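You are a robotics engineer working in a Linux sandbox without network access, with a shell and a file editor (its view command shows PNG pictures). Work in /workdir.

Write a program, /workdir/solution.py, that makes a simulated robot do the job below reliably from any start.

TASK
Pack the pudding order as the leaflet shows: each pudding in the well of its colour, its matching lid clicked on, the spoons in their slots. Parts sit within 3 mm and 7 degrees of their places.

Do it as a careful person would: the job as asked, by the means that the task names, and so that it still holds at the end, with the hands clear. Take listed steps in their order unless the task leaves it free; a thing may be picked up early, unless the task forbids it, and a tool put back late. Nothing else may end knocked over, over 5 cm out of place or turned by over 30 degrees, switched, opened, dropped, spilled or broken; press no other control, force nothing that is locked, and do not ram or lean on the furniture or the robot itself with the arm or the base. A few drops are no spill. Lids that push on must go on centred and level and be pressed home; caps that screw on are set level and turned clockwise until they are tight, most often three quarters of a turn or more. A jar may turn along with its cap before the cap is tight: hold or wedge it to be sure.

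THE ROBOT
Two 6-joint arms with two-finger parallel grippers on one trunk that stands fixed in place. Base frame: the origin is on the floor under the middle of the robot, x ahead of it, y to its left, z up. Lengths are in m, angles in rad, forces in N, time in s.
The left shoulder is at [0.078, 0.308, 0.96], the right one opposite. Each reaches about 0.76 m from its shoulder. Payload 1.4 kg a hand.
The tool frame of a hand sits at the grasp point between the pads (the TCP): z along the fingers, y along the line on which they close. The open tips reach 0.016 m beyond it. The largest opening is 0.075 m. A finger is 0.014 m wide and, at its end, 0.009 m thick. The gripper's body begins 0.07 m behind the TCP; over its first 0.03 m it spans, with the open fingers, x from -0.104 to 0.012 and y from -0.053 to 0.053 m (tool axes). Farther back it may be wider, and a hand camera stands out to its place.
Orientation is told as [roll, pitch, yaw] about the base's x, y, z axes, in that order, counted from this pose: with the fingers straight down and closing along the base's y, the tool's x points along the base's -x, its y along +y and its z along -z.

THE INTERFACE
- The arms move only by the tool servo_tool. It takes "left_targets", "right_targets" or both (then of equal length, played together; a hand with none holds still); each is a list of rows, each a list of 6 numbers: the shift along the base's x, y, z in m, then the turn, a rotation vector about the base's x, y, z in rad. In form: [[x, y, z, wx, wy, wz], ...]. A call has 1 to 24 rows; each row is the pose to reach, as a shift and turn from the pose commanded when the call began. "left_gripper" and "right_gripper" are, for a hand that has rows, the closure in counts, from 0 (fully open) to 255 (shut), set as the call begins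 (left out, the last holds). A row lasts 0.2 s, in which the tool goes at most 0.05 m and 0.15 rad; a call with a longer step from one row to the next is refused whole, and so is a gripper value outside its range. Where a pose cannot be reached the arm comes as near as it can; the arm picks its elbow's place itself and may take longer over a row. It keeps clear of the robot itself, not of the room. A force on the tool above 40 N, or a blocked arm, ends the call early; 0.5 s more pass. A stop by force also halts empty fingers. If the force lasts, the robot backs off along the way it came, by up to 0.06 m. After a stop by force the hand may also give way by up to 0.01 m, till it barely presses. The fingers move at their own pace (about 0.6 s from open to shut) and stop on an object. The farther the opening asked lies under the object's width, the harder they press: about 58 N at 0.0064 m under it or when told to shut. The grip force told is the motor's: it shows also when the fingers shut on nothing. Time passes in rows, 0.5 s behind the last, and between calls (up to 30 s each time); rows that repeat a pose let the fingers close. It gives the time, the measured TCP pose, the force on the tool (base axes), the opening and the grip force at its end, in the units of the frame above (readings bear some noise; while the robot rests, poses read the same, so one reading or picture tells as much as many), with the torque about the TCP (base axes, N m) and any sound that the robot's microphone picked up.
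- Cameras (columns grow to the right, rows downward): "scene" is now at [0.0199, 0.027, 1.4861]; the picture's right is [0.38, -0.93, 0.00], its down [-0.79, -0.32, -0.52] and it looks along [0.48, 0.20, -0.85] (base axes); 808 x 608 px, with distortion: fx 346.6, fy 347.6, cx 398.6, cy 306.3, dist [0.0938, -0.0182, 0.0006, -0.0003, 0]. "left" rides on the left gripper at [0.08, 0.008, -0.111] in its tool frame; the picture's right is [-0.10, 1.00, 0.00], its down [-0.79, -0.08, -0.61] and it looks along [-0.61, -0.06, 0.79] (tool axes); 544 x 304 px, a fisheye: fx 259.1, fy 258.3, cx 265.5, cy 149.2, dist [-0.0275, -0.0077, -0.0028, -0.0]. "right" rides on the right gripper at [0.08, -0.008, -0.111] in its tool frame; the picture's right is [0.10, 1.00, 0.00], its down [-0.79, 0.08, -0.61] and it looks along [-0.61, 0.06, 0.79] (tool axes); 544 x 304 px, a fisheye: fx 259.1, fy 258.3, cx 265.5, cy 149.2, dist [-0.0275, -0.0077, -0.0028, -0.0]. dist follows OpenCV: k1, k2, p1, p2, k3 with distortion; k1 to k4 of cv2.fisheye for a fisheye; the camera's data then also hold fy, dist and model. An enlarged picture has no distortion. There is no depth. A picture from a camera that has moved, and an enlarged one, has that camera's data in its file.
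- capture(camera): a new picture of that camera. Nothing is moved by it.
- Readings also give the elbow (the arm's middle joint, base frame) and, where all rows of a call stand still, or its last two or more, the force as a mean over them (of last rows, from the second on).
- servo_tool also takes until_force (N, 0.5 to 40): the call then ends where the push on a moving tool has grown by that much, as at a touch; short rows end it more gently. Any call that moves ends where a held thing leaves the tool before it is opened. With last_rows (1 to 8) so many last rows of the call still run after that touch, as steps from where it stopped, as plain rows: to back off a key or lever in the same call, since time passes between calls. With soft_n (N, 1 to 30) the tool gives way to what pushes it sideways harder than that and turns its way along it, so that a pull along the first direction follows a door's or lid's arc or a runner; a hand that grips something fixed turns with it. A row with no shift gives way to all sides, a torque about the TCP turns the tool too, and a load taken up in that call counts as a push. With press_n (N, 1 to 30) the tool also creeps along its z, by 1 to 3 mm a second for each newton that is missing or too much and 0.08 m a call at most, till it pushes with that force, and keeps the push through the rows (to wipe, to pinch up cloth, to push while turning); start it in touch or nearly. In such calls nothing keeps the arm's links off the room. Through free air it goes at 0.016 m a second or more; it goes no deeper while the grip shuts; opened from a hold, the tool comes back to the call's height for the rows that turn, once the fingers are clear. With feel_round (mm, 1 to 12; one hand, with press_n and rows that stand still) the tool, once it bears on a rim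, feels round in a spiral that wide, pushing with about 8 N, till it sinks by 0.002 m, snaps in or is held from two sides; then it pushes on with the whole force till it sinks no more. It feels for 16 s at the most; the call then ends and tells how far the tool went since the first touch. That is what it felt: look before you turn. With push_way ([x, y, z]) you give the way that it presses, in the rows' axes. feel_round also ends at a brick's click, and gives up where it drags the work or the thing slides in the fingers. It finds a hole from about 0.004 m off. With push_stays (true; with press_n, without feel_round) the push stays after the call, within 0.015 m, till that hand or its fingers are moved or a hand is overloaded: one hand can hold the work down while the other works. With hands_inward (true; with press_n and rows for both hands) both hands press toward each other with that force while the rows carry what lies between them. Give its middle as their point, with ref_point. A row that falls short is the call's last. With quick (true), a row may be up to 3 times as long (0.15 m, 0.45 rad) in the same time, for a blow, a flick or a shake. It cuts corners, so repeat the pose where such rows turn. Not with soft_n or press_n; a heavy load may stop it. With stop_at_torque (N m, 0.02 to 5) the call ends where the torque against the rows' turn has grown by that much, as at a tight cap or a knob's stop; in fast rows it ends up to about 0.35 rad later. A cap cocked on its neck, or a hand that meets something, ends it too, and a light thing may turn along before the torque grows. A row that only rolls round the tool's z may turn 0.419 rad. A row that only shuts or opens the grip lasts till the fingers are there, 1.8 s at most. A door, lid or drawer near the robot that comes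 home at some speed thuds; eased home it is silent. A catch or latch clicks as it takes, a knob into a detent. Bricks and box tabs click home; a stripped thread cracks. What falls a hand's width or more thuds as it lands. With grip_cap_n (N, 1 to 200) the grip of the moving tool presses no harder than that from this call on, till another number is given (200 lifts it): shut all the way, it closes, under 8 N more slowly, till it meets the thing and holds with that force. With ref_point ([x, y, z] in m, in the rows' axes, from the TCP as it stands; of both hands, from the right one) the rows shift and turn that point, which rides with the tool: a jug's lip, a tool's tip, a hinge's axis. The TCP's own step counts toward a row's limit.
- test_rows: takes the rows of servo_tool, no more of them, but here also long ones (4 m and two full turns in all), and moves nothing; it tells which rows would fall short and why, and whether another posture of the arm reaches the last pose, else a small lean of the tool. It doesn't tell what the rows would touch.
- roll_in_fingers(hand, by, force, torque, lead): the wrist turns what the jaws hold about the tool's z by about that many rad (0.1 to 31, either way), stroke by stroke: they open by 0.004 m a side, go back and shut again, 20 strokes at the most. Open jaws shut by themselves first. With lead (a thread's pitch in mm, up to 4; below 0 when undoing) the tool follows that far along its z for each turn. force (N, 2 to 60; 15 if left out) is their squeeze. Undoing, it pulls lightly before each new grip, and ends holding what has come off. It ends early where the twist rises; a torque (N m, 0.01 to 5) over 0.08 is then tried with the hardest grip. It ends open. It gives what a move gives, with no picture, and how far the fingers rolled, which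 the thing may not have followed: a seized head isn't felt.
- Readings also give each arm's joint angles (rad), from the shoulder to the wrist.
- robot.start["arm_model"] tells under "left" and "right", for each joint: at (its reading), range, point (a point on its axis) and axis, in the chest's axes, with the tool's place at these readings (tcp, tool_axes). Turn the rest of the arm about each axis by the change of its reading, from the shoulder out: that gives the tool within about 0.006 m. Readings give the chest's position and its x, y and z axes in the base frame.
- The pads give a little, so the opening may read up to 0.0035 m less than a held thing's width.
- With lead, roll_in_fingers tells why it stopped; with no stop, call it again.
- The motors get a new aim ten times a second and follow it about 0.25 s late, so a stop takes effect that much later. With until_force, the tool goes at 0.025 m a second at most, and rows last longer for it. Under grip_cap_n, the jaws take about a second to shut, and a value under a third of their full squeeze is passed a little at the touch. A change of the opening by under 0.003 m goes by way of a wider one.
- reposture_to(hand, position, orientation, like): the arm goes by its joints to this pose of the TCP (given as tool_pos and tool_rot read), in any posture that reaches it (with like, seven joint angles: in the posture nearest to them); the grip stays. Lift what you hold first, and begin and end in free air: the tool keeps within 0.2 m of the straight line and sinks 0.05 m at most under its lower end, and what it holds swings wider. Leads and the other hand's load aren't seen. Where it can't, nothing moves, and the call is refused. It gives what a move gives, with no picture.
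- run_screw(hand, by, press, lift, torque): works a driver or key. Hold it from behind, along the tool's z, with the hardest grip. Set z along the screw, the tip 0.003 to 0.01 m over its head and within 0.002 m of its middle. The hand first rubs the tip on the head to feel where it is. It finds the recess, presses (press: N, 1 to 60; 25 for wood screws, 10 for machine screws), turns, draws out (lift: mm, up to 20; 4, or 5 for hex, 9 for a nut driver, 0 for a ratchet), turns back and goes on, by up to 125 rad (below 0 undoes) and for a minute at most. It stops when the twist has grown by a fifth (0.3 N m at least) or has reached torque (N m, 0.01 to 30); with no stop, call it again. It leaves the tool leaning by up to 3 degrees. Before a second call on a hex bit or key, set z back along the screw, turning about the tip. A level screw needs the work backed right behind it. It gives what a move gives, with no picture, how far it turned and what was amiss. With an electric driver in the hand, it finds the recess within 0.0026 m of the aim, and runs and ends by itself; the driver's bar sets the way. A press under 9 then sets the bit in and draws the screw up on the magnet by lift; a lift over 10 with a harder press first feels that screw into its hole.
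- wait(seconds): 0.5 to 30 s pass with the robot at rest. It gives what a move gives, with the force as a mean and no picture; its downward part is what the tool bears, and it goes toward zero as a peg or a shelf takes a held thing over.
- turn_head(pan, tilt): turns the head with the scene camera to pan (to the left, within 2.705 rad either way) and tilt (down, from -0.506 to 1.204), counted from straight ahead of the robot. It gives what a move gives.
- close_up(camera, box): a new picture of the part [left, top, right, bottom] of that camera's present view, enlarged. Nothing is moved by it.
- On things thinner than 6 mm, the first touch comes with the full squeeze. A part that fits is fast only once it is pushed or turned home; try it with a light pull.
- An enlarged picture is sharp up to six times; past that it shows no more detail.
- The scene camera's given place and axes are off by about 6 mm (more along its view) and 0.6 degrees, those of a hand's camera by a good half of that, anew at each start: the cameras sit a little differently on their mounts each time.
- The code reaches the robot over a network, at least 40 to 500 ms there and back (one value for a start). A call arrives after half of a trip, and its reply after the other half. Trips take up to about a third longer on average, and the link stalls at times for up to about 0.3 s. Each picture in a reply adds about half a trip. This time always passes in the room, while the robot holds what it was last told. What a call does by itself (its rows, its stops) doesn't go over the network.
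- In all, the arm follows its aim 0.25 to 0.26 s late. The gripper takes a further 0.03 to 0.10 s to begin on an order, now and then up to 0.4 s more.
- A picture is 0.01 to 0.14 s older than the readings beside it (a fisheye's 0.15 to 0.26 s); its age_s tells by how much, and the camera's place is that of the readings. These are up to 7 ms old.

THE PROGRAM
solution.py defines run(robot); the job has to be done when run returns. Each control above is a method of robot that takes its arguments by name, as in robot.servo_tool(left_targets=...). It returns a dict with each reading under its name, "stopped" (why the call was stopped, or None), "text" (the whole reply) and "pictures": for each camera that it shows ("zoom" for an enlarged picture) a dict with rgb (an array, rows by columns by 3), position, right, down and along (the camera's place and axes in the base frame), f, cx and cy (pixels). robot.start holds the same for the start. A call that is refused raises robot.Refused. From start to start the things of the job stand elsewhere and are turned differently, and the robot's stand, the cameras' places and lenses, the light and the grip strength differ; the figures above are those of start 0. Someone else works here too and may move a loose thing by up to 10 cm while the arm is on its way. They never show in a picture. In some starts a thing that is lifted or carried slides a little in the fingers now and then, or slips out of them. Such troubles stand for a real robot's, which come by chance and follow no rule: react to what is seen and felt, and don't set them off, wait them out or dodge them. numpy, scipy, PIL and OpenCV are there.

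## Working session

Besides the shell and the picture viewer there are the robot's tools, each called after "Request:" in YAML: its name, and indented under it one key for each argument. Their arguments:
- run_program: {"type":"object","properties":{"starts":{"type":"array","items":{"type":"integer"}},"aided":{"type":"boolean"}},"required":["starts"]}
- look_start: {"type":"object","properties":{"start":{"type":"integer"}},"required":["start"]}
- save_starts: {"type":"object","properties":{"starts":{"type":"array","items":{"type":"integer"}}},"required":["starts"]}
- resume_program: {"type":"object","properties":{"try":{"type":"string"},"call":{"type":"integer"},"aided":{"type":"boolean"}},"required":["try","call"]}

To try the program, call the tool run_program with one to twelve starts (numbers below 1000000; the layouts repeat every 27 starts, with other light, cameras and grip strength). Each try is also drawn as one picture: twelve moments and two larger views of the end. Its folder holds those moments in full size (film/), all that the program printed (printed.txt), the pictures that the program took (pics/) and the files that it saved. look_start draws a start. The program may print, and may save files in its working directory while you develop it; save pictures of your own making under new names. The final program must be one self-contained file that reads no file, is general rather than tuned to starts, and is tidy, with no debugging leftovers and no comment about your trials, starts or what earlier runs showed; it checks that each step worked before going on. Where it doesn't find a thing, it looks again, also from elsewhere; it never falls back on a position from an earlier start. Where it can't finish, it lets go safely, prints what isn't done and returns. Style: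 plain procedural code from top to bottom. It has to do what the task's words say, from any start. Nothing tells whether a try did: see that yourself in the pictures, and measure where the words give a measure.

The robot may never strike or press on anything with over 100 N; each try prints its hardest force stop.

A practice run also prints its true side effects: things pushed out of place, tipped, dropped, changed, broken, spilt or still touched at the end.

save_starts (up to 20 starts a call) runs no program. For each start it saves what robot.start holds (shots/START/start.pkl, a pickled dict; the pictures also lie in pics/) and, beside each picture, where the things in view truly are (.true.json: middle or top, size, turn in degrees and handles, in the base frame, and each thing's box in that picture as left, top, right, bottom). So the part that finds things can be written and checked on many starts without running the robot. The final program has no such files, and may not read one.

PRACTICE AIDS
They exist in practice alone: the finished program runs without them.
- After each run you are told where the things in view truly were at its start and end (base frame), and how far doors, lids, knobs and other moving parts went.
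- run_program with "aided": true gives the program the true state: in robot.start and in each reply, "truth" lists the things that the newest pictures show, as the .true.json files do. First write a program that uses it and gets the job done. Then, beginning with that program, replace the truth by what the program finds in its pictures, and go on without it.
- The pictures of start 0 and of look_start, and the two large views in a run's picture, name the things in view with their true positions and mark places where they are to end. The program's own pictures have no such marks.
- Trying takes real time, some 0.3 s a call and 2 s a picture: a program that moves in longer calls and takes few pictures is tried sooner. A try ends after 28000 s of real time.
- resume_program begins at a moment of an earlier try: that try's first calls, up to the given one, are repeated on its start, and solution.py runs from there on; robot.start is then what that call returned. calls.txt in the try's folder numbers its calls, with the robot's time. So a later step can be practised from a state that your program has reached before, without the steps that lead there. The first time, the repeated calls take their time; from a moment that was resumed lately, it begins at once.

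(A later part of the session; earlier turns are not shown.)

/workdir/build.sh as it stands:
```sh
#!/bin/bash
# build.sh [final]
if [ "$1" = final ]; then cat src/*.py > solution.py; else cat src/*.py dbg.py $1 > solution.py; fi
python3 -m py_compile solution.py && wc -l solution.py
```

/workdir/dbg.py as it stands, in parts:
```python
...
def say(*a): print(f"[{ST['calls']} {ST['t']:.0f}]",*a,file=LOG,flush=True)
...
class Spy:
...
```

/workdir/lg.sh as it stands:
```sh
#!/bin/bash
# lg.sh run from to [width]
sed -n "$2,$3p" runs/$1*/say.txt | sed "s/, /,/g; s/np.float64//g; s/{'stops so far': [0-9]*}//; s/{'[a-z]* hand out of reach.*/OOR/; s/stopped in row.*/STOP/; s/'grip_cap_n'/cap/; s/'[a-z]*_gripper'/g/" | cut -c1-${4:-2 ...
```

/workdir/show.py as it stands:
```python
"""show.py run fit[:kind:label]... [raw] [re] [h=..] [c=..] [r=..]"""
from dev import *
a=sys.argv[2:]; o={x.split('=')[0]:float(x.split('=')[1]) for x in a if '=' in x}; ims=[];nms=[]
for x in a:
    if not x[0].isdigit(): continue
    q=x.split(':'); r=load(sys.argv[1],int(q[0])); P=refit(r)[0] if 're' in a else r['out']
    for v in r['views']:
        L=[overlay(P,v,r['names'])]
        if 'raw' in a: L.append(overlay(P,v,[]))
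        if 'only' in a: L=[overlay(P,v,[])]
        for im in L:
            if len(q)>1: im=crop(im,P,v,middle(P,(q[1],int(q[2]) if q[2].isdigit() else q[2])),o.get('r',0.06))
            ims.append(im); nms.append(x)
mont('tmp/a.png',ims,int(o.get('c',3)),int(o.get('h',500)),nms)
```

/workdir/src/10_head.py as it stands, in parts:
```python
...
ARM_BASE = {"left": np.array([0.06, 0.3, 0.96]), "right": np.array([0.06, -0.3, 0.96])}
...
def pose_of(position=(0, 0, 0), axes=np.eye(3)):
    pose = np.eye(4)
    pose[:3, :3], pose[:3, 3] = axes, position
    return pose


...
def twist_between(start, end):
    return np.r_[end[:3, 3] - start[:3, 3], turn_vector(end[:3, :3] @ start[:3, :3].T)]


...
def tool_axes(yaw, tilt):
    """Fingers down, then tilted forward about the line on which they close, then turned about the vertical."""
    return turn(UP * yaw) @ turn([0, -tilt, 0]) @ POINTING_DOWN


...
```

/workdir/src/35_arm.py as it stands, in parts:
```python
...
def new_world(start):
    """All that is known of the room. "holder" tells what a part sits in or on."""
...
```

```bash
cd /workdir; ./lg.sh 019_start60 398 425 260; echo; ./lg.sh 019_start68 286 308 260; echo; ./lg.sh 019_start60 1 40 200
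```

```text
[349 725]   seek cup:mango scene 2 [(0.37,454),(0.35,455)] False
[349 725]   seek cup:mango scene 2 [(0.37,456),(0.35,457)] False
[349 725] SURVEY fit453 fits 5 carrier 0.93 [-0.0,0.0] s/cumat=1.00 s/cucoc=0.97 s/cuber=0.97 s/limat=0.92 s/liman=0.89 s/licoc=0.95 s/liber=0.94 s/sp0=0.95 s/sp1=1.00 s/sp2=0.98 s/sp3=0.98 unconfirmed ['cup:mango'] new {}
[349 725] PICK lid:cocoa r 25 0.06 spin -1.8 cost 5.8 None [196.3,-226.8,747.9] real 1572
[350 739]   servo r 18 cmd [93.2,269.1,-169.2] [20.4,24.7,72.1] miss [0.9,-0.5,4.0] [-0.1,-0.2,-0.2] F [-0.5,0.2,1.2] w 72.4 0.1 {g: 0}  
[351 739] LOOK fit458 r lid:cocoa ok hand [2.0,0.1,-0.4] [0.0,-0.1,-0.0] bias [-2.2,0.9,2.9] [-2.0,1.8,0.6]  target [-1.4,-0.1,0.0] [-0.0,0.0,0.0] fix [0.0] r/licoc=0.96
[352 742]   servo r 9 cmd [-3.4,1.6,-61.5] [0.1,0.3,0.3] miss [-1.1,0.4,-1.1] [0.0,0.3,0.2] F [-0.8,-1.1,1.6] w 72.4 0.1   
[352 742]  homed [1.1,-0.4,-0.9] in 0
[353 744]   servo r 1 cmd [0.0,0.0,0.0] [0.0,0.0,0.0] miss [0.3,0.3,-0.2] [-0.0,-0.1,-0.0] F [-0.6,1.0,0.7] w 58.5 53.2 {cap: 200,g: 255}  
[354 745]   servo r 3 cmd [-0.1,-0.0,21.9] [-0.0,0.0,-0.0] miss [-0.7,-0.2,-2.7] [0.0,-0.0,0.0] F [0.7,-0.3,-1.5] w 58.5 52.9   
[354 745] PUT lid:cocoa r 25 0.06 spin 126.7 cost 0.3 cup:cocoa
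[355 750]   servo r 21 cmd [112.8,108.0,154.8] [-1.5,-1.8,84.8] miss [-1.0,-0.8,1.3] [0.2,0.1,-0.5] F [1.8,1.9,0.0] w 58.5 52.9   
[356 754]   servo r 13 cmd [59.1,55.4,-86.2] [-0.4,-1.7,43.9] miss [0.0,2.3,1.7] [0.4,-0.3,0.3] F [-2.1,-1.4,0.7] w 58.5 53.0   
[357 754] LOOK fit461 r cup:cocoa ok hand [2.1,-2.3,-1.3] [-0.1,-0.0,-0.1] bias [0.1,-3.3,0.6] [-2.2,0.0,0.2]  target [0.0,-0.0,0.0] [0.0,0.0,0.0] inhand [0.4,0.2,-0.6] [0.1,0.8,0.0] fix [0.84] r/licoc=0.99
[358 756]   servo r 2 cmd [-0.7,-0.1,-2.5] [0.4,0.4,0.3] miss [0.2,-2.0,-0.6] [-0.4,-0.2,-0.1] F [0.7,0.3,0.0] w 58.5 53.0   
[360 756] LOOK fit467 r cup:cocoa ok hand [-0.3,0.2,-0.3] [0.1,-0.3,-0.1] bias [-0.2,-3.2,0.4] [-2.1,-0.3,0.1]  target [0.0,-0.0,0.0] [0.0,0.0,0.0] inhand [0.1,0.0,-0.1] [0.1,0.3,0.0] fix [0.93] r/licoc=0.97
[361 760]   servo r 2 cmd [0.6,0.6,1.0] [0.7,0.7,0.3] miss [-0.4,-1.8,-2.3] [-0.3,0.2,0.2] F [-0.6,-0.4,-0.2] w 58.5 53.2   
[363 760] LOOK fit473 r cup:cocoa ok hand [-0.8,1.5,-0.1] [0.0,0.2,0.3] bias [-1.1,-1.8,0.2] [-2.1,-0.1,0.4]  target [0.0,-0.0,0.0] [0.0,0.0,0.0] inhand [0.0,0.0,-0.0] [0.1,-0.0,0.0] fix [0.88] r/licoc=0.99
[364 764]   servo r 2 cmd [1.3,-0.9,2.3] [0.3,-0.2,-0.4] miss [-0.3,-0.4,-1.6] [-0.1,0.2,0.4] F [0.8,0.5,-0.1] w 58.5 53.0   
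[366 764] LOOK fit479 r cup:cocoa ok hand [-0.1,0.1,0.2] [0.0,0.1,0.0] bias [-1.2,-1.7,0.3] [-2.1,-0.1,0.4]  target [0.0,-0.0,0.0] [0.0,0.0,0.0] inhand [0.0,-0.0,0.0] [0.0,0.0,0.0] fix [0.92] r/licoc=0.98
[367 768]   servo r 2 cmd [0.7,-0.8,1.9] [0.2,-0.2,-0.4] miss [0.6,-1.8,0.1] [-0.0,0.1,0.0] F [-0.6,-0.9,0.2] w 58.5 52.9   
[369 768] LOOK fit485 r cup:cocoa ok hand [-0.1,0.1,-0.2] [-0.1,-0.2,0.0] bias [-1.3,-1.5,0.1] [-2.1,-0.3,0.4]  target [0.0,-0.0,0.0] [0.0,0.0,0.0] inhand [0.0,-0.0,-0.0] [0.0,0.1,0.0] fix [0.92] r/licoc=0.99
[370 772]   servo r 2 cmd [-0.3,0.5,0.4] [0.2,0.1,-0.0] miss [1.3,-1.3,0.9] [0.3,-0.2,-0.2] F [0.4,0.8,0.4] w 58.5 53.2   
[370 772] RAISE it does not go into its place
[371 774]   wait 65.1 58.5 None
[371 774] PUT lid:cocoa r 25 0.06 spin 126.7 cost 0.3 cup:cocoa
[372 776]   servo r 8 cmd [-1.3,1.4,-0.9] [-0.3,0.2,0.2] miss [0.2,0.6,5.6] [0.8,-0.2,-0.1] F [0.2,-0.5,-0.4] w 58.5 53.3   
[374 776] LOOK fit491 r cup:cocoa ok hand [0.3,-0.8,0.3] [-0.1,0.0,-0.2] bias [-1.1,-2.4,0.3] [-2.2,-0.2,0.2]  target [0.0,-0.0,0.0] [0.0,0.0,0.0] inhand [-0.0,-0.0,0.1] [0.0,0.1,0.0] fix [0.86] r/licoc=0.99

[253 641] SURVEY fit113 fits 1 carrier 0.96 [-0.0,-0.0] s/cumat=1.00 s/cuman=1.00 s/cuber=0.99 s/limat=0.92 s/liman=0.93 s/licoc=0.99 s/liber=0.96 s/sp0=0.99 s/sp1=0.97 s/sp2=0.97 s/sp3=0.99 s/cucoc=0.97 unconfirmed [] new {}
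[253 641] PICK lid:cocoa r 25 0.06 spin -4.5 cost 0.7 None [205.9,-230.0,747.9] real 1470
[254 652]   servo r 17 cmd [101.6,267.0,-168.5] [21.0,23.9,69.3] miss [-0.3,-1.2,2.8] [-0.0,-0.3,-0.3] F [0.7,0.0,1.0] w 75.2 0.1 {g: 0}  
[255 652] LOOK fit114 r lid:cocoa ok hand [2.9,-0.4,-0.4] [0.0,-0.1,-0.0] bias [7.9,-2.7,3.7] [-0.3,2.2,1.8]  target [-2.3,0.3,0.0] [-0.0,0.0,0.0] fix [0.0] r/licoc=0.98
[256 654]   servo r 9 cmd [-3.8,2.0,-60.1] [0.0,0.4,0.2] miss [1.4,-0.1,-0.4] [0.0,-0.1,-0.1] F [-0.6,-0.1,2.1] w 75.2 0.1   
[256 654]  homed [-1.4,0.1,-1.5] in 0
[257 656]   servo r 1 cmd [0.0,0.0,0.0] [0.0,0.0,0.0] miss [-1.2,0.1,-1.0] [-0.1,0.3,0.1] F [-0.1,-0.1,-0.6] w 58.3 50.6 {cap: 200,g: 255}  
[258 657]   servo r 3 cmd [-0.2,-0.0,21.8] [-0.0,0.0,-0.0] miss [-1.2,-0.3,-1.4] [0.0,0.2,-0.1] F [1.7,-0.5,-2.0] w 58.3 50.6   
[258 657] PUT lid:cocoa r 25 0.06 spin 110.5 cost 0.2 cup:cocoa
[259 662]   servo r 21 cmd [131.7,129.3,157.2] [-2.1,-1.9,89.1] miss [-54.8,-55.0,-2.3] [1.4,0.5,-38.1] F [2.0,2.3,-0.3] w 58.3 51.4   OOR
[260 665]   servo r 14 cmd [93.5,92.1,-83.9] [-2.1,-1.9,63.9] miss [0.4,1.2,3.3] [0.2,-0.4,-0.1] F [0.5,-0.3,-0.7] w 58.3 50.7   
[261 665] LOOK fit117 r cup:cocoa ok hand [2.4,1.3,-0.3] [0.1,-0.2,-0.0] bias [11.7,-3.3,0.3] [-2.4,1.9,1.6]  target [-0.0,0.0,0.0] [0.0,0.0,0.0] inhand [-0.3,0.2,-1.6] [0.1,0.6,0.0] fix [0.96] r/licoc=0.97
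[262 668]   servo r 2 cmd [-1.0,-3.2,-4.3] [0.2,0.8,0.2] miss [0.1,0.0,-2.2] [-0.6,-0.1,0.2] F [2.2,2.9,0.7] w 58.3 51.4   
[263 668] LOOK fit120 r cup:cocoa ok hand [-0.4,0.8,-0.1] [0.0,0.0,0.0] bias [11.3,-2.5,0.3] [-2.4,1.9,1.7]  target [-0.0,0.0,0.0] [0.0,0.0,0.0] inhand [0.1,0.0,-0.2] [0.1,0.3,0.0] fix [0.81] r/licoc=0.99
[264 670]   servo r 2 cmd [1.5,-0.0,2.1] [0.8,0.2,-0.3] miss [-0.4,0.4,-2.7] [-0.5,0.3,0.1] F [0.3,2.2,-0.7] w 58.3 50.9   
[265 670] LOOK fit123 r cup:cocoa ok hand [-0.4,0.6,-0.1] [0.0,0.0,0.0] bias [10.9,-1.8,0.2] [-2.3,1.9,1.7]  target [-0.0,0.0,0.0] [0.0,0.0,0.0] inhand [0.0,-0.0,-0.0] [0.0,0.1,0.0] fix [0.67] r/licoc=1.00
[266 673]   servo r 2 cmd [1.7,-0.4,2.9] [0.6,-0.2,-0.2] miss [1.6,1.1,-0.0] [0.2,0.1,0.0] F [2.2,2.7,-1.0] w 58.3 51.0   
[268 673] LOOK fit129 r cup:cocoa ok hand [-0.4,0.5,-0.9] [-0.1,-0.2,0.1] bias [10.4,-1.3,-0.8] [-2.4,1.8,1.7]  target [-0.0,0.0,0.0] [0.0,0.0,0.0] inhand [-0.1,-0.0,0.2] [0.0,-0.2,0.0] fix [0.95] r/liman=1.00 r/licoc=0.98
[269 678]   servo r 2 cmd [0.2,-0.7,1.4] [-0.2,0.1,-0.2] miss [1.4,1.0,-0.0] [0.3,-0.1,0.1] F [1.3,4.7,-0.5] w 58.3 50.6   
[270 678] LOOK fit132 r cup:cocoa ok hand [0.1,-0.4,0.0] [-0.0,-0.0,-0.0] bias [10.5,-1.7,-0.8] [-2.5,1.8,1.7]  target [-0.0,0.0,0.0] [0.0,0.0,0.0] inhand [0.1,0.0,-0.2] [0.0,0.1,0.0] fix [0.74] r/licoc=0.98
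[271 680]   servo r 2 cmd [-0.6,0.1,0.1] [-0.2,0.2,-0.1] miss [1.4,0.5,2.4] [0.1,-0.1,-0.2] F [-0.5,-0.6,0.6] w 58.3 51.0   
[271 680] RAISE it does not go into its place
[272 682]   wait 65.2 58.3 None

[1 3]   servo l 13 cmd [-173.5,64.1,24.2] [2.4,-4.1,74.9] miss [0.7,0.7,-0.7] [-0.1,0.1,-0.4] F [0.0,-1.1,-1.2] w 75.1 0.0   
[2 7]   servo r 14 cmd [-234.4,-295.9,23.4] [-2.9,-3.3,-75.0] miss [-1.3,1.1,-0.8] [-0.1,0.1,0.1] F [0.2,1.1,-1.9] w 74.8 0.0   
[6 7]   seek cup:matcha scene 2 [(0.97,4),(0.41,3)] True
[6 7]   seek cup:mango scene 16 [(0.4,18),(0.4,12),(0.39,6),(0.37,5)] False
[6 7]   seek cup:cocoa scene 6 [(0.93,26),(0.68,21),(0.42,22),(0.41,24)] True
[6 7]   seek cup:berry scene 7 [(0.97,33),(0.96,28),(0.44,27),(0.39,31)] True
[6 7]   seek lid:matcha scene 1 [(0.85,34)] True
[6 7]   seek lid:mango scene 6 [(0.97,40),(0.88,35),(0.82,36),(0.45,39)] True
[6 7]   seek lid:cocoa scene 1 [(0.98,41)] True
[6 7]   seek lid:berry scene 1 [(0.95,42)] True
[6 7]   seek spoon:0 scene 5 [(1.0,47),(0.21,46),(0.18,45),(0.14,43)] True
[6 7]   seek spoon:1 scene 5 [(0.99,52),(0.21,51),(0.18,50),(0.14,48)] True
[6 7]   seek spoon:2 scene 5 [(0.99,57),(0.21,56),(0.18,55),(0.14,53)] True
[6 7]   seek spoon:3 scene 5 [(0.99,62),(0.21,61),(0.18,60),(0.14,58)] True
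[6 7]   seek cup:mango scene 8 [(0.4,68),(0.4,65),(0.35,69),(0.35,67)] False
[6 7] SURVEY fit2 fits 71 carrier 0.91 [-0.5,0.5]  unconfirmed ['cup:mango'] new {'spoon:0': ([709.7,-0.7],'stand:0'),'spoon:1': ([667.4,-43.3],'stand:1'),'spoon:2': ([413.5,-299.3],'stand:2'),'spoon:
[6 7] HANDSEARCH [('cup','mango')]
[7 31]   servo r 19 cmd [144.7,319.7,-71.1] [8.8,23.1,107.8] miss [0.1,-0.2,-0.3] [0.4,-0.2,-0.4] F [-1.9,-1.2,-0.3] w 74.8 0.1 {g: 0}  
[8 31] LOOK fit71 r None ok hand [0.3,2.5,5.2] [-2.4,0.4,0.3] bias [0.3,2.5,5.2] [-2.4,0.4,0.3]  fix [0.97] r/licoc=0.97 r/liber=0.93
[9 31]   seek cup:mango right 4 [(0.0,75),(0.0,74),(0.0,73),(0.0,72)] False
[10 36]   servo r 6 cmd [101.3,-109.0,-4.1] [1.9,-1.1,-28.6] miss [1.2,-1.5,0.6] [-0.3,-0.5,0.7] F [-2.9,0.3,-1.3] w 74.8 0.0 {g: 0}  
[11 36] LOOK fit76 r None ok hand [2.9,2.2,0.2] [0.1,0.0,0.1] bias [0.9,6.1,4.6] [-1.8,1.5,0.3]  fix [0.94] r/limat=0.89 r/liman=1.00 r/licoc=0.90 r/liber=0.91 r/sp2=0.83 r/sp3=0.92
[12 36]   seek cup:mango right 4 [(0.39,78),(0.22,79),(0.0,80),(0.0,77)] False
[13 40]   servo r 5 cmd [58.1,-96.6,0.0] [-0.1,-11.1,-16.8] miss [-0.1,1.7,1.5] [0.3,0.4,0.3] F [0.5,-0.3,0.3] w 74.8 0.2 {g: 0}  
[14 40] LOOK fit81 r None ok hand [-0.2,1.2,1.8] [0.4,-0.1,-0.0] bias [-0.5,8.8,5.1] [-0.9,1.8,0.0]  fix [0.92] r/limat=0.86 r/liman=0.90 r/liber=0.93 r/sp2=0.97 r/sp3=0.86
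[15 40]   seek cup:mango right 4 [(0.0,85),(0.0,84),(0.0,83),(0.0,82)] False
[16 44]   servo r 12 cmd [-305.9,-127.3,70.9] [-7.6,-7.5,-64.1] miss [0.7,1.0,-3.6] [0.1,0.2,-0.5] F [0.4,-0.6,-0.9] w 74.8 0.1   
[17 48]   servo l 17 cmd [363.0,-331.8,-71.5] [3.9,-7.4,-93.6] miss [1.7,-0.6,2.2] [0.5,-0.4,0.7] F [-4.4,2.2,-1.5] w 75.1 0.0 {g: 0}  
[18 48] LOOK fit86 l None ok hand [-13.3,16.3,-3.1] [1.5,3.3,2.0] bias [-13.3,16.3,-3.1] [1.5,3.3,2.0]  fix [0.9] l/cumat=0.95 l/cucoc=0.93 l/cuber=0.90 l/sp0=1.00
[19 48]   seek cup:mango left 4 [(0.0,90),(0.0,89),(0.0,88),(0.0,87)] False
[20 54]   servo l 4 cmd [56.7,-81.9,4.6] [-5.6,-13.3,-8.1] miss [-2.4,0.6,-0.1] [0.1,0.8,-0.1] F [-6.6,2.9,-1.9] w 75.1 0.0 {g: 0}  
[21 54] LOOK fit91 l None ok hand [-0.4,1.1,-2.8] [0.2,0.4,0.1] bias [-11.8,18.2,-9.7] [1.7,3.7,2.1]  fix [1.0] l/cumat=0.96 l/cucoc=1.00 l/cuber=0.97 l/sp0=0.97 l/sp1=0.99
[22 54]   seek cup:mango left 4 [(0.0,95),(0.0,94),(0.0,93),(0.0,92)] False
[23 60]   servo l 19 cmd [-420.3,418.0,67.1] [-8.5,18.6,98.5] miss [-0.8,-0.6,-3.2] [0.0,-0.1,-0.2] F [-0.4,-1.5,-0.9] w 75.1 0.1   
[24 64]   servo r 19 cmd [467.2,381.0,-66.3] [-13.1,-24.4,93.5] miss [0.5,-1.2,3.7] [-0.1,-0.3,-0.2] F [-6.3,-1.1,-2.1] w 74.8 0.0 {g: 0}  
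[25 64] LOOK fit96 r None ok hand [-6.4,-2.9,-2.6] [-0.4,0.3,0.4] bias [-6.1,2.2,-2.6] [-1.9,1.5,-0.5]  fix [1.0] r/cuber=0.95 r/sp0=1.00 r/sp1=1.00
[26 64]   seek cup:mango right 4 [(0.0,100),(0.0,99),(0.0,98),(0.0,97)] False
[27 67]   servo r 8 cmd [-210.3,76.1,-6.4] [-14.1,25.2,19.8] miss [-1.3,2.6,-5.5] [0.2,0.2,0.4] F [4.6,2.7,-0.2] w 74.8 0.0 {g: 0}  
[28 67] LOOK fit101 r None ok hand [-1.0,0.5,-1.4] [-0.5,0.1,-0.1] bias [-2.7,0.9,0.6] [-2.8,0.6,-0.0]  fix [0.94] r/cumat=0.95
[29 67]   seek cup:mango right 4 [(0.46,102),(0.39,104),(0.22,103),(0.21,105)] False
```

```bash
cd /workdir; export OMP_NUM_THREADS=1 OPENBLAS_NUM_THREADS=1; python3 show.py 19.60 461 2 18 raw c=3 h=520 && echo ok
```

```text
ok
```

View /workdir/tmp/a.png

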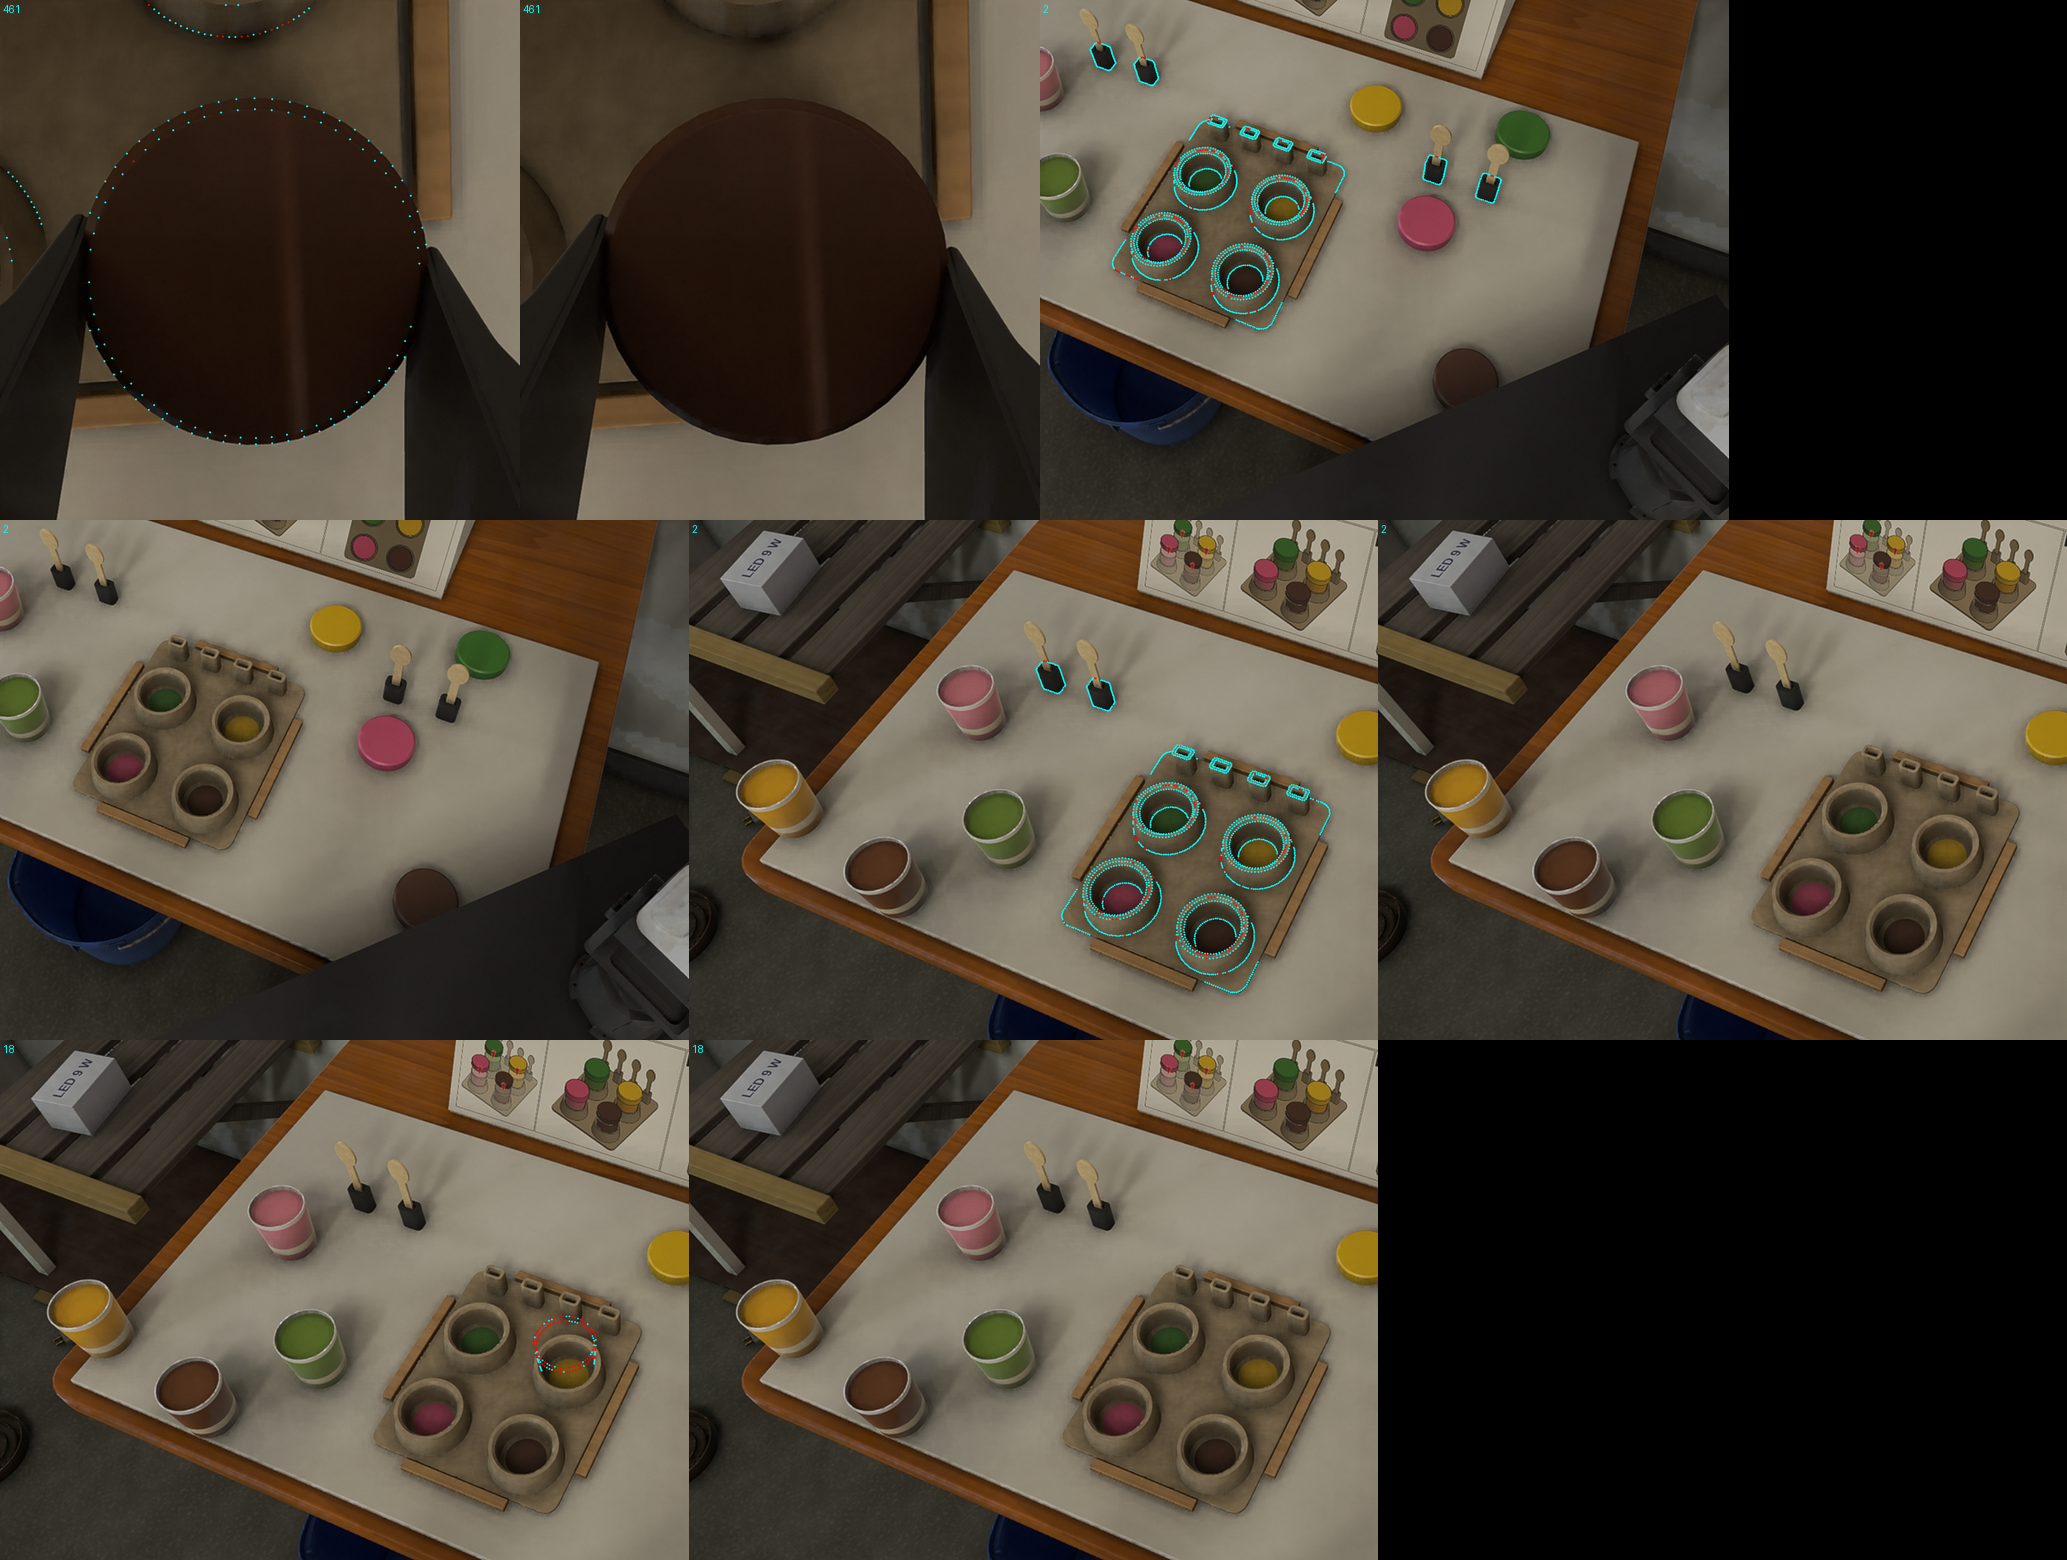

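```bash
cd /workdir; grep -n "meet the\|leant\|farther than" runs/01[5-9]_*/say.txt | cut -c1-420 | head -20; grep -h "farther than" runs/019*/printed.txt | head -3
```

```text
runs/018_start67/say.txt:142:[130 305]   servo l 20 cmd [194.4, -279.8, -152.6] [8.3, -18.2, -95.1] miss [-115.1, 165.6, 100.1] [-2.2, 13.4, 56.0] F [0.6, 2.0, -0.1] w 75.2 0.1 {'left_gripper': 0}  {'left hand out of reach, approached as far as the arm can': "row 8 (row 8: the arm would meet the robot's body; short by 0.021 m and 0.087 rad)"}
runs/018_start67/say.txt:143:[131 306]   servo l 13 cmd [115.0, -165.6, -100.1] [1.1, -10.6, -56.6] miss [-115.0, 165.6, 100.1] [-1.2, 10.5, 56.6] F [0.9, 0.8, -0.6] w 75.2 0.1 {'left_gripper': 0}  {'left hand out of reach, approached as far as the arm can': "row 1 (row 1: the arm would meet the robot's body; short by 0.013 m and 0.07 rad)"}
runs/018_start67/say.txt:144:[132 307]   servo l 13 cmd [115.0, -165.6, -100.1] [1.2, -10.5, -56.5] miss [-115.0, 165.6, 100.1] [-1.2, 10.5, 56.5] F [-0.6, 0.3, 0.1] w 75.2 0.1 {'left_gripper': 0}  {'left hand out of reach, approached as far as the arm can': "row 1 (row 1: the arm would meet the robot's body; short by 0.012 m and 0.07 rad)"}
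runs/019_start55/say.txt:2:[2 7]   servo r 15 cmd [-171.2, -308.7, -21.1] [-3.0, -3.2, -74.9] miss [115.6, 97.7, 8.1] [1.5, 0.8, 30.3] F [-0.5, 1.6, -1.1] w 75.0 0.0  stopped in row 11 (right hand): the arm was blocked; the commanded pose is now the measured one {'the right forearm leant on something, up to 14 N': '', 'stops so far': 1, 'stopped in row 11 (right hand)': 'the arm was blocked; the commanded pose is now
runs/019_start55/say.txt:4:[3 10]   servo r 6 cmd [-115.6, -97.7, -8.1] [-1.2, -0.7, -30.3] miss [1.7, 2.6, 1.2] [0.0, 0.2, -0.0] F [0.0, 0.8, -0.3] w 75.0 0.0   {'the right forearm leant on something, up to 25 N': '', 'stops so far': 1}
runs/019_start55/say.txt:113:[100 278]   servo r 21 cmd [-237.6, -274.2, 87.3] [7.9, 58.1, -92.7] miss [111.1, 145.7, -41.0] [-15.0, -31.6, 43.6] F [0.6, -0.4, 0.4] w 14.8 0.1   {'right hand out of reach, approached as far as the arm can': "row 14 (row 14: the arm would meet the robot's body; short by 0.022 m and 0.122 rad)", 'stops so far': 1}
runs/019_start55/say.txt:114:[101 279]   servo r 14 cmd [-175.7, -182.0, 56.6] [24.6, 28.7, -67.7] miss [175.9, 181.6, -56.5] [-24.6, -28.8, 67.5] F [0.0, 0.2, -0.4] w 14.8 0.0   {'right hand out of reach, approached as far as the arm can': "row 1 (row 1: the arm would meet the robot's body; short by 0.008 m and 0.035 rad)", 'stops so far': 1}
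runs/019_start55/say.txt:115:[102 280]   servo r 14 cmd [-175.9, -181.6, 56.5] [24.7, 28.8, -67.5] miss [175.9, 181.6, -56.4] [-24.7, -28.8, 67.5] F [0.2, 0.3, -1.5] w 14.8 0.1   {'right hand out of reach, approached as far as the arm can': "row 1 (row 1: the arm would meet the robot's body; short by 0.008 m and 0.035 rad)", 'stops so far': 1}
runs/019_start55/say.txt:117:[103 281]   servo r 14 cmd [-175.9, -181.6, 56.4] [24.7, 28.8, -67.5] miss [175.9, 181.6, -56.4] [-24.7, -28.8, 67.5] F [-0.2, 0.1, -0.3] w 14.8 0.1   {'right hand out of reach, approached as far as the arm can': "row 1 (row 1: the arm would meet the robot's body; short by 0.007 m and 0.035 rad)", 'stops so far': 1}
runs/019_start55/say.txt:118:[104 282]   servo r 14 cmd [-175.9, -181.6, 56.4] [24.7, 28.8, -67.5] miss [175.9, 181.6, -56.4] [-24.7, -28.8, 67.5] F [-0.3, 0.0, -0.3] w 14.8 0.1   {'right hand out of reach, approached as far as the arm can': "row 1 (row 1: the arm would meet the robot's body; short by 0.008 m and 0.035 rad)", 'stops so far': 1}
runs/019_start55/say.txt:119:[105 284]   servo r 14 cmd [-175.9, -181.6, 56.4] [24.7, 28.8, -67.5] miss [175.9, 181.6, -56.3] [-24.7, -28.8, 67.5] F [-0.6, -0.1, 0.2] w 14.8 0.1   {'right hand out of reach, approached as far as the arm can': "row 1 (row 1: the arm would meet the robot's body; short by 0.009 m and 0.035 rad)", 'stops so far': 1}
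runs/019_start55/say.txt:121:[106 284]   servo r 14 cmd [-175.9, -181.6, 56.3] [24.7, 28.8, -67.5] miss [175.9, 181.6, -56.3] [-24.7, -28.8, 67.5] F [0.6, -0.1, 0.2] w 14.8 0.0   {'right hand out of reach, approached as far as the arm can': "row 1 (row 1: the arm would meet the robot's body; short by 0.008 m and 0.035 rad)", 'stops so far': 1}
runs/019_start55/say.txt:122:[107 286]   servo r 14 cmd [-175.9, -181.6, 56.3] [24.7, 28.8, -67.5] miss [175.9, 181.6, -56.3] [-24.7, -28.8, 67.5] F [0.2, 0.7, -0.3] w 14.8 0.0   {'right hand out of reach, approached as far as the arm can': "row 1 (row 1: the arm would meet the robot's body; short by 0.008 m and 0.035 rad)", 'stops so far': 1}
runs/019_start55/say.txt:123:[108 287]   servo r 14 cmd [-175.9, -181.6, 56.3] [24.7, 28.8, -67.5] miss [175.9, 181.6, -56.3] [-24.7, -28.8, 67.5] F [-0.5, 0.8, -1.1] w 14.8 0.0   {'right hand out of reach, approached as far as the arm can': "row 1 (row 1: the arm would meet the robot's body; short by 0.008 m and 0.035 rad)", 'stops so far': 1}
runs/019_start55/say.txt:125:[109 288]   servo r 14 cmd [-175.9, -181.6, 56.3] [24.7, 28.8, -67.5] miss [176.0, 181.6, -56.2] [-24.7, -28.8, 67.5] F [0.1, -0.6, 0.5] w 14.8 0.1   {'right hand out of reach, approached as far as the arm can': "row 1 (row 1: the arm would meet the robot's body; short by 0.007 m and 0.035 rad)", 'stops so far': 1}
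runs/019_start55/say.txt:126:[110 289]   servo r 14 cmd [-176.0, -181.6, 56.2] [24.7, 28.8, -67.5] miss [176.0, 181.6, -56.2] [-24.7, -28.8, 67.5] F [-0.2, 0.4, 0.1] w 14.8 0.1   {'right hand out of reach, approached as far as the arm can': "row 1 (row 1: the arm would meet the robot's body; short by 0.008 m and 0.035 rad)", 'stops so far': 1}
runs/019_start55/say.txt:127:[111 290]   servo r 14 cmd [-176.0, -181.6, 56.2] [24.7, 28.8, -67.5] miss [176.0, 181.6, -56.2] [-24.7, -28.8, 67.5] F [-0.1, 0.1, -0.3] w 14.8 0.1   {'right hand out of reach, approached as far as the arm can': "row 1 (row 1: the arm would meet the robot's body; short by 0.008 m and 0.035 rad)", 'stops so far': 1}
runs/019_start74/say.txt:2:[2 6]   servo r 16 cmd [-176.2, -318.1, -33.0] [-3.0, -3.2, -75.0] miss [128.0, 126.0, 13.5] [1.7, 1.3, 34.7] F [-0.9, 0.2, -0.5] w 74.6 0.0  stopped in row 11 (right hand): the arm was blocked; the commanded pose is now the measured one {'the right forearm leant on something, up to 19 N': '', 'stops so far': 1, 'stopped in row 11 (right hand)': 'the arm was blocked; the commanded pose is n
runs/019_start74/say.txt:4:[3 7]   servo r 7 cmd [-128.0, -126.0, -13.5] [-1.5, -1.1, -34.7] miss [120.5, 116.4, 10.3] [1.6, 1.2, 33.0] F [-1.4, 0.8, -1.0] w 74.6 0.1  stopped in row 3 (right hand): the arm was blocked; the commanded pose is now the measured one {'the right forearm leant on something, up to 20 N': '', 'stops so far': 2, 'stopped in row 3 (right hand)': 'the arm was blocked; the commanded pose is now 
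runs/019_start74/say.txt:6:[4 9]   servo r 7 cmd [-120.5, -116.4, -10.3] [-1.7, -1.2, -33.0] miss [102.8, 91.5, 4.8] [1.4, 1.6, 28.0] F [-1.5, 1.9, -2.3] w 74.6 0.1  stopped in row 4 (right hand): the arm was blocked; the commanded pose is now the measured one {'the right forearm leant on something, up to 20 N': '', 'stops so far': 3, 'stopped in row 4 (right hand)': 'the arm was blocked; the commanded pose is now th
lid cocoa - row 11 steps farther than a row can; nothing moved
```

```bash
cd /workdir; cat > exp.py <<'EOF'

def run(robot):
    r=Spy(robot); world=new_world(robot.start); out=[]
    for arm in ('right',):
        R=world[arm]['reading']
        def rows_to(goals): return [twist_between(R,g).tolist() for g in goals]
        first=True
        for az in (0,-40,-75):
          for z in (0.80,0.86,0.90,0.93,0.96,1.0):
            for tilt in (-25,0,20,35,50,70):
              for yaw in (0,):
                a=np.radians(az); rad=np.arange(0.34,0.105,-0.01)
                goals=[pose_of(ARM_BASE[arm]*(1,1,0)+[q*np.cos(a),q*np.sin(a),z],tool_axes(a+np.radians(yaw),np.radians(tilt))) for q in rad]
                try: rep=robot.test_rows(**{arm+'_targets':rows_to(goals)})
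                except robot.Refused as e: say('REF',az,z,tilt,e); continue
                if first or (az==0 and z==0.93): say({k:v for k,v in rep.items() if k!='pictures'}); first=False
                out.append((arm,az,z,tilt,yaw,goals,{k:v for k,v in rep.items() if k!='pictures'}))
    pickle.dump(out,open('map.pkl','wb'))
EOF
./build.sh exp.py
```

```text
1647 solution.py
```

Request:
run_program:
  starts: [55]

```text
start 55: the program ran to its end; ended at 32 s after 108 calls; force stops 0; side effects: none; picture: runs/020_start55/film.png
truly, at the start (base frame, m): matcha pudding middle [0.522, 0.15, 0.778], turned -52.0 degrees; mango pudding middle [0.645, 0.146, 0.778], turned 149.0 degrees; berry pudding middle [0.564, 0.287, 0.778], turned -152.0 degrees; cocoa pudding middle [0.675, -0.103, 0.778], turned -43.0 degrees; birch spoon middle [0.679, 0.028, 0.795], turned -135.0 degrees; birch spoon middle [0.636, -0.014, 0.795], turned -135.0 degrees; birch spoon middle [0.382, -0.269, 0.795], turned -135.0 degrees; birch spoon middle [0.339, -0.311, 0.795], turned -135.0 degrees; green pudding lid middle [0.251, -0.319, 0.755], turned -64.0 degrees; yellow pudding lid middle [0.281, -0.156, 0.755], turned 123.0 degrees; pink pudding lid middle [0.485, -0.279, 0.755], turned 64.0 degrees; brown pudding lid middle [0.342, -0.235, 0.755], turned 49.0 degrees; pulp carrier middle [0.417, -0.049, 0.764], turned -135.0 degrees; pudding board middle [0.456, -0.088, 0.758], turned -135.0 degrees; slim battery pack middle [0.488, -0.375, 1.353], turned -135.0 degrees; slim battery pack middle [0.449, -0.414, 1.353], turned -135.0 degrees
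truly, at the end (base frame, m): matcha pudding middle [0.522, 0.15, 0.778], turned -52.0 degrees; mango pudding middle [0.645, 0.146, 0.778], turned 149.0 degrees; berry pudding middle [0.564, 0.287, 0.778], turned -152.0 degrees; cocoa pudding middle [0.675, -0.103, 0.778], turned -43.0 degrees; birch spoon middle [0.679, 0.028, 0.795], turned -135.0 degrees; birch spoon middle [0.636, -0.014, 0.795], turned -135.0 degrees; birch spoon middle [0.382, -0.269, 0.795], turned -135.0 degrees; birch spoon middle [0.339, -0.311, 0.795], turned -135.0 degrees; green pudding lid middle [0.251, -0.319, 0.755], turned -64.0 degrees; yellow pudding lid middle [0.281, -0.156, 0.755], turned 123.0 degrees; pink pudding lid middle [0.485, -0.279, 0.755], turned 64.0 degrees; brown pudding lid middle [0.342, -0.235, 0.755], turned 49.0 degrees; pulp carrier middle [0.417, -0.049, 0.764], turned -135.0 degrees; pudding board middle [0.456, -0.088, 0.758], turned -135.0 degrees; slim battery pack middle [0.488, -0.375, 1.353], turned -135.0 degrees; slim battery pack middle [0.449, -0.414, 1.353], turned -135.0 degrees
```

```bash
cd /workdir; head -c 5000 runs/020_start55/say.txt
```

```text
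[0 0] {'stopped': None, 'text': "right hand would fall short: row 24 (row 24: the arm would meet the robot's body; short by 0.005 m and 0.0 rad; no clear posture reaches the last pose from here)", 'right hand would fall short': "row 24 (row 24: the arm would meet the robot's body; short by 0.005 m and 0.0 rad; no clear posture reaches the last pose from here)"}
[0 0] {'stopped': None, 'text': 'right hand would fall short: row 1, 2, 3, 4, 5, 6, 7, 8 (row 1: joint 4 at its end (1 is at the shoulder); short by 0.083 m and 0.192 rad; another posture of the arm reaches the last pose)', 'right hand would fall short': 'row 1, 2, 3, 4, 5, 6, 7, 8 (row 1: joint 4 at its end (1 is at the shoulder); short by 0.083 m and 0.192 rad; another posture of the arm reaches the last pose)'}
[0 0] {'stopped': None, 'text': "right hand would fall short: row 24 (row 24: the arm would meet the robot's body; short by 0.009 m and 0.0 rad; no clear posture reaches the last pose from here; it does with the tool turned by [-0.192, 0.192, 0.0] rad about the base axes)", 'right hand would fall short': "row 24 (row 24: the arm would meet the robot's body; short by 0.009 m and 0.0 rad; no clear posture reaches the last pose from here; it does with the tool turned by [-0.192, 0.192, 0.0] rad about the base axes)"}
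[0 0] {'stopped': None, 'text': "right hand would fall short: row 18, 19, 20, 21, 22, 23, 24 (row 18: the arm would meet the robot's body; short by 0.013 m and 0.0 rad; no clear posture reaches the last pose from here; it does with the tool turned by [-0.349, 0.367, -0.122] rad about the base axes)", 'right hand would fall short': "row 18, 19, 20, 21, 22, 23, 24 (row 18: the arm would meet the robot's body; short by 0.013 m and 0.0 rad; no clear posture reaches the last pose from here; it does with the tool turned by [-0.349, 0.367, -0.122] rad about the base axes)"}
[0 0] {'stopped': None, 'text': "right hand would fall short: row 14, 15, 16, 17, 18, 19, 20, 21, 22, 23, 24 (row 14: the arm would meet the robot's body; short by 0.011 m and 0.0 rad; no clear posture reaches the last pose from here)", 'right hand would fall short': "row 14, 15, 16, 17, 18, 19, 20, 21, 22, 23, 24 (row 14: the arm would meet the robot's body; short by 0.011 m and 0.0 rad; no clear posture reaches the last pose from here)"}
[0 0] {'stopped': None, 'text': "right hand would fall short: row 13, 14, 15, 16, 17, 18, 19, 20, 21, 22, 23, 24 (row 13: the arm would meet the robot's body; short by 0.009 m and 0.0 rad; no clear posture reaches the last pose from here)", 'right hand would fall short': "row 13, 14, 15, 16, 17, 18, 19, 20, 21, 22, 23, 24 (row 13: the arm would meet the robot's body; short by 0.009 m and 0.0 rad; no clear posture reaches the last pose from here)"}
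[0 0] {'stopped': None, 'text': 'right hand would fall short: row 15, 16, 17, 18, 19, 20, 21, 22, 23, 24 (row 15: joint 2 at its end (1 is at the shoulder); short by 0.008 m and 0.0 rad; no clear posture reaches the last pose from here)', 'right hand would fall short': 'row 15, 16, 17, 18, 19, 20, 21, 22, 23, 24 (row 15: joint 2 at its end (1 is at the shoulder); short by 0.008 m and 0.0 rad; no clear posture reaches the last pose from here)'}
```

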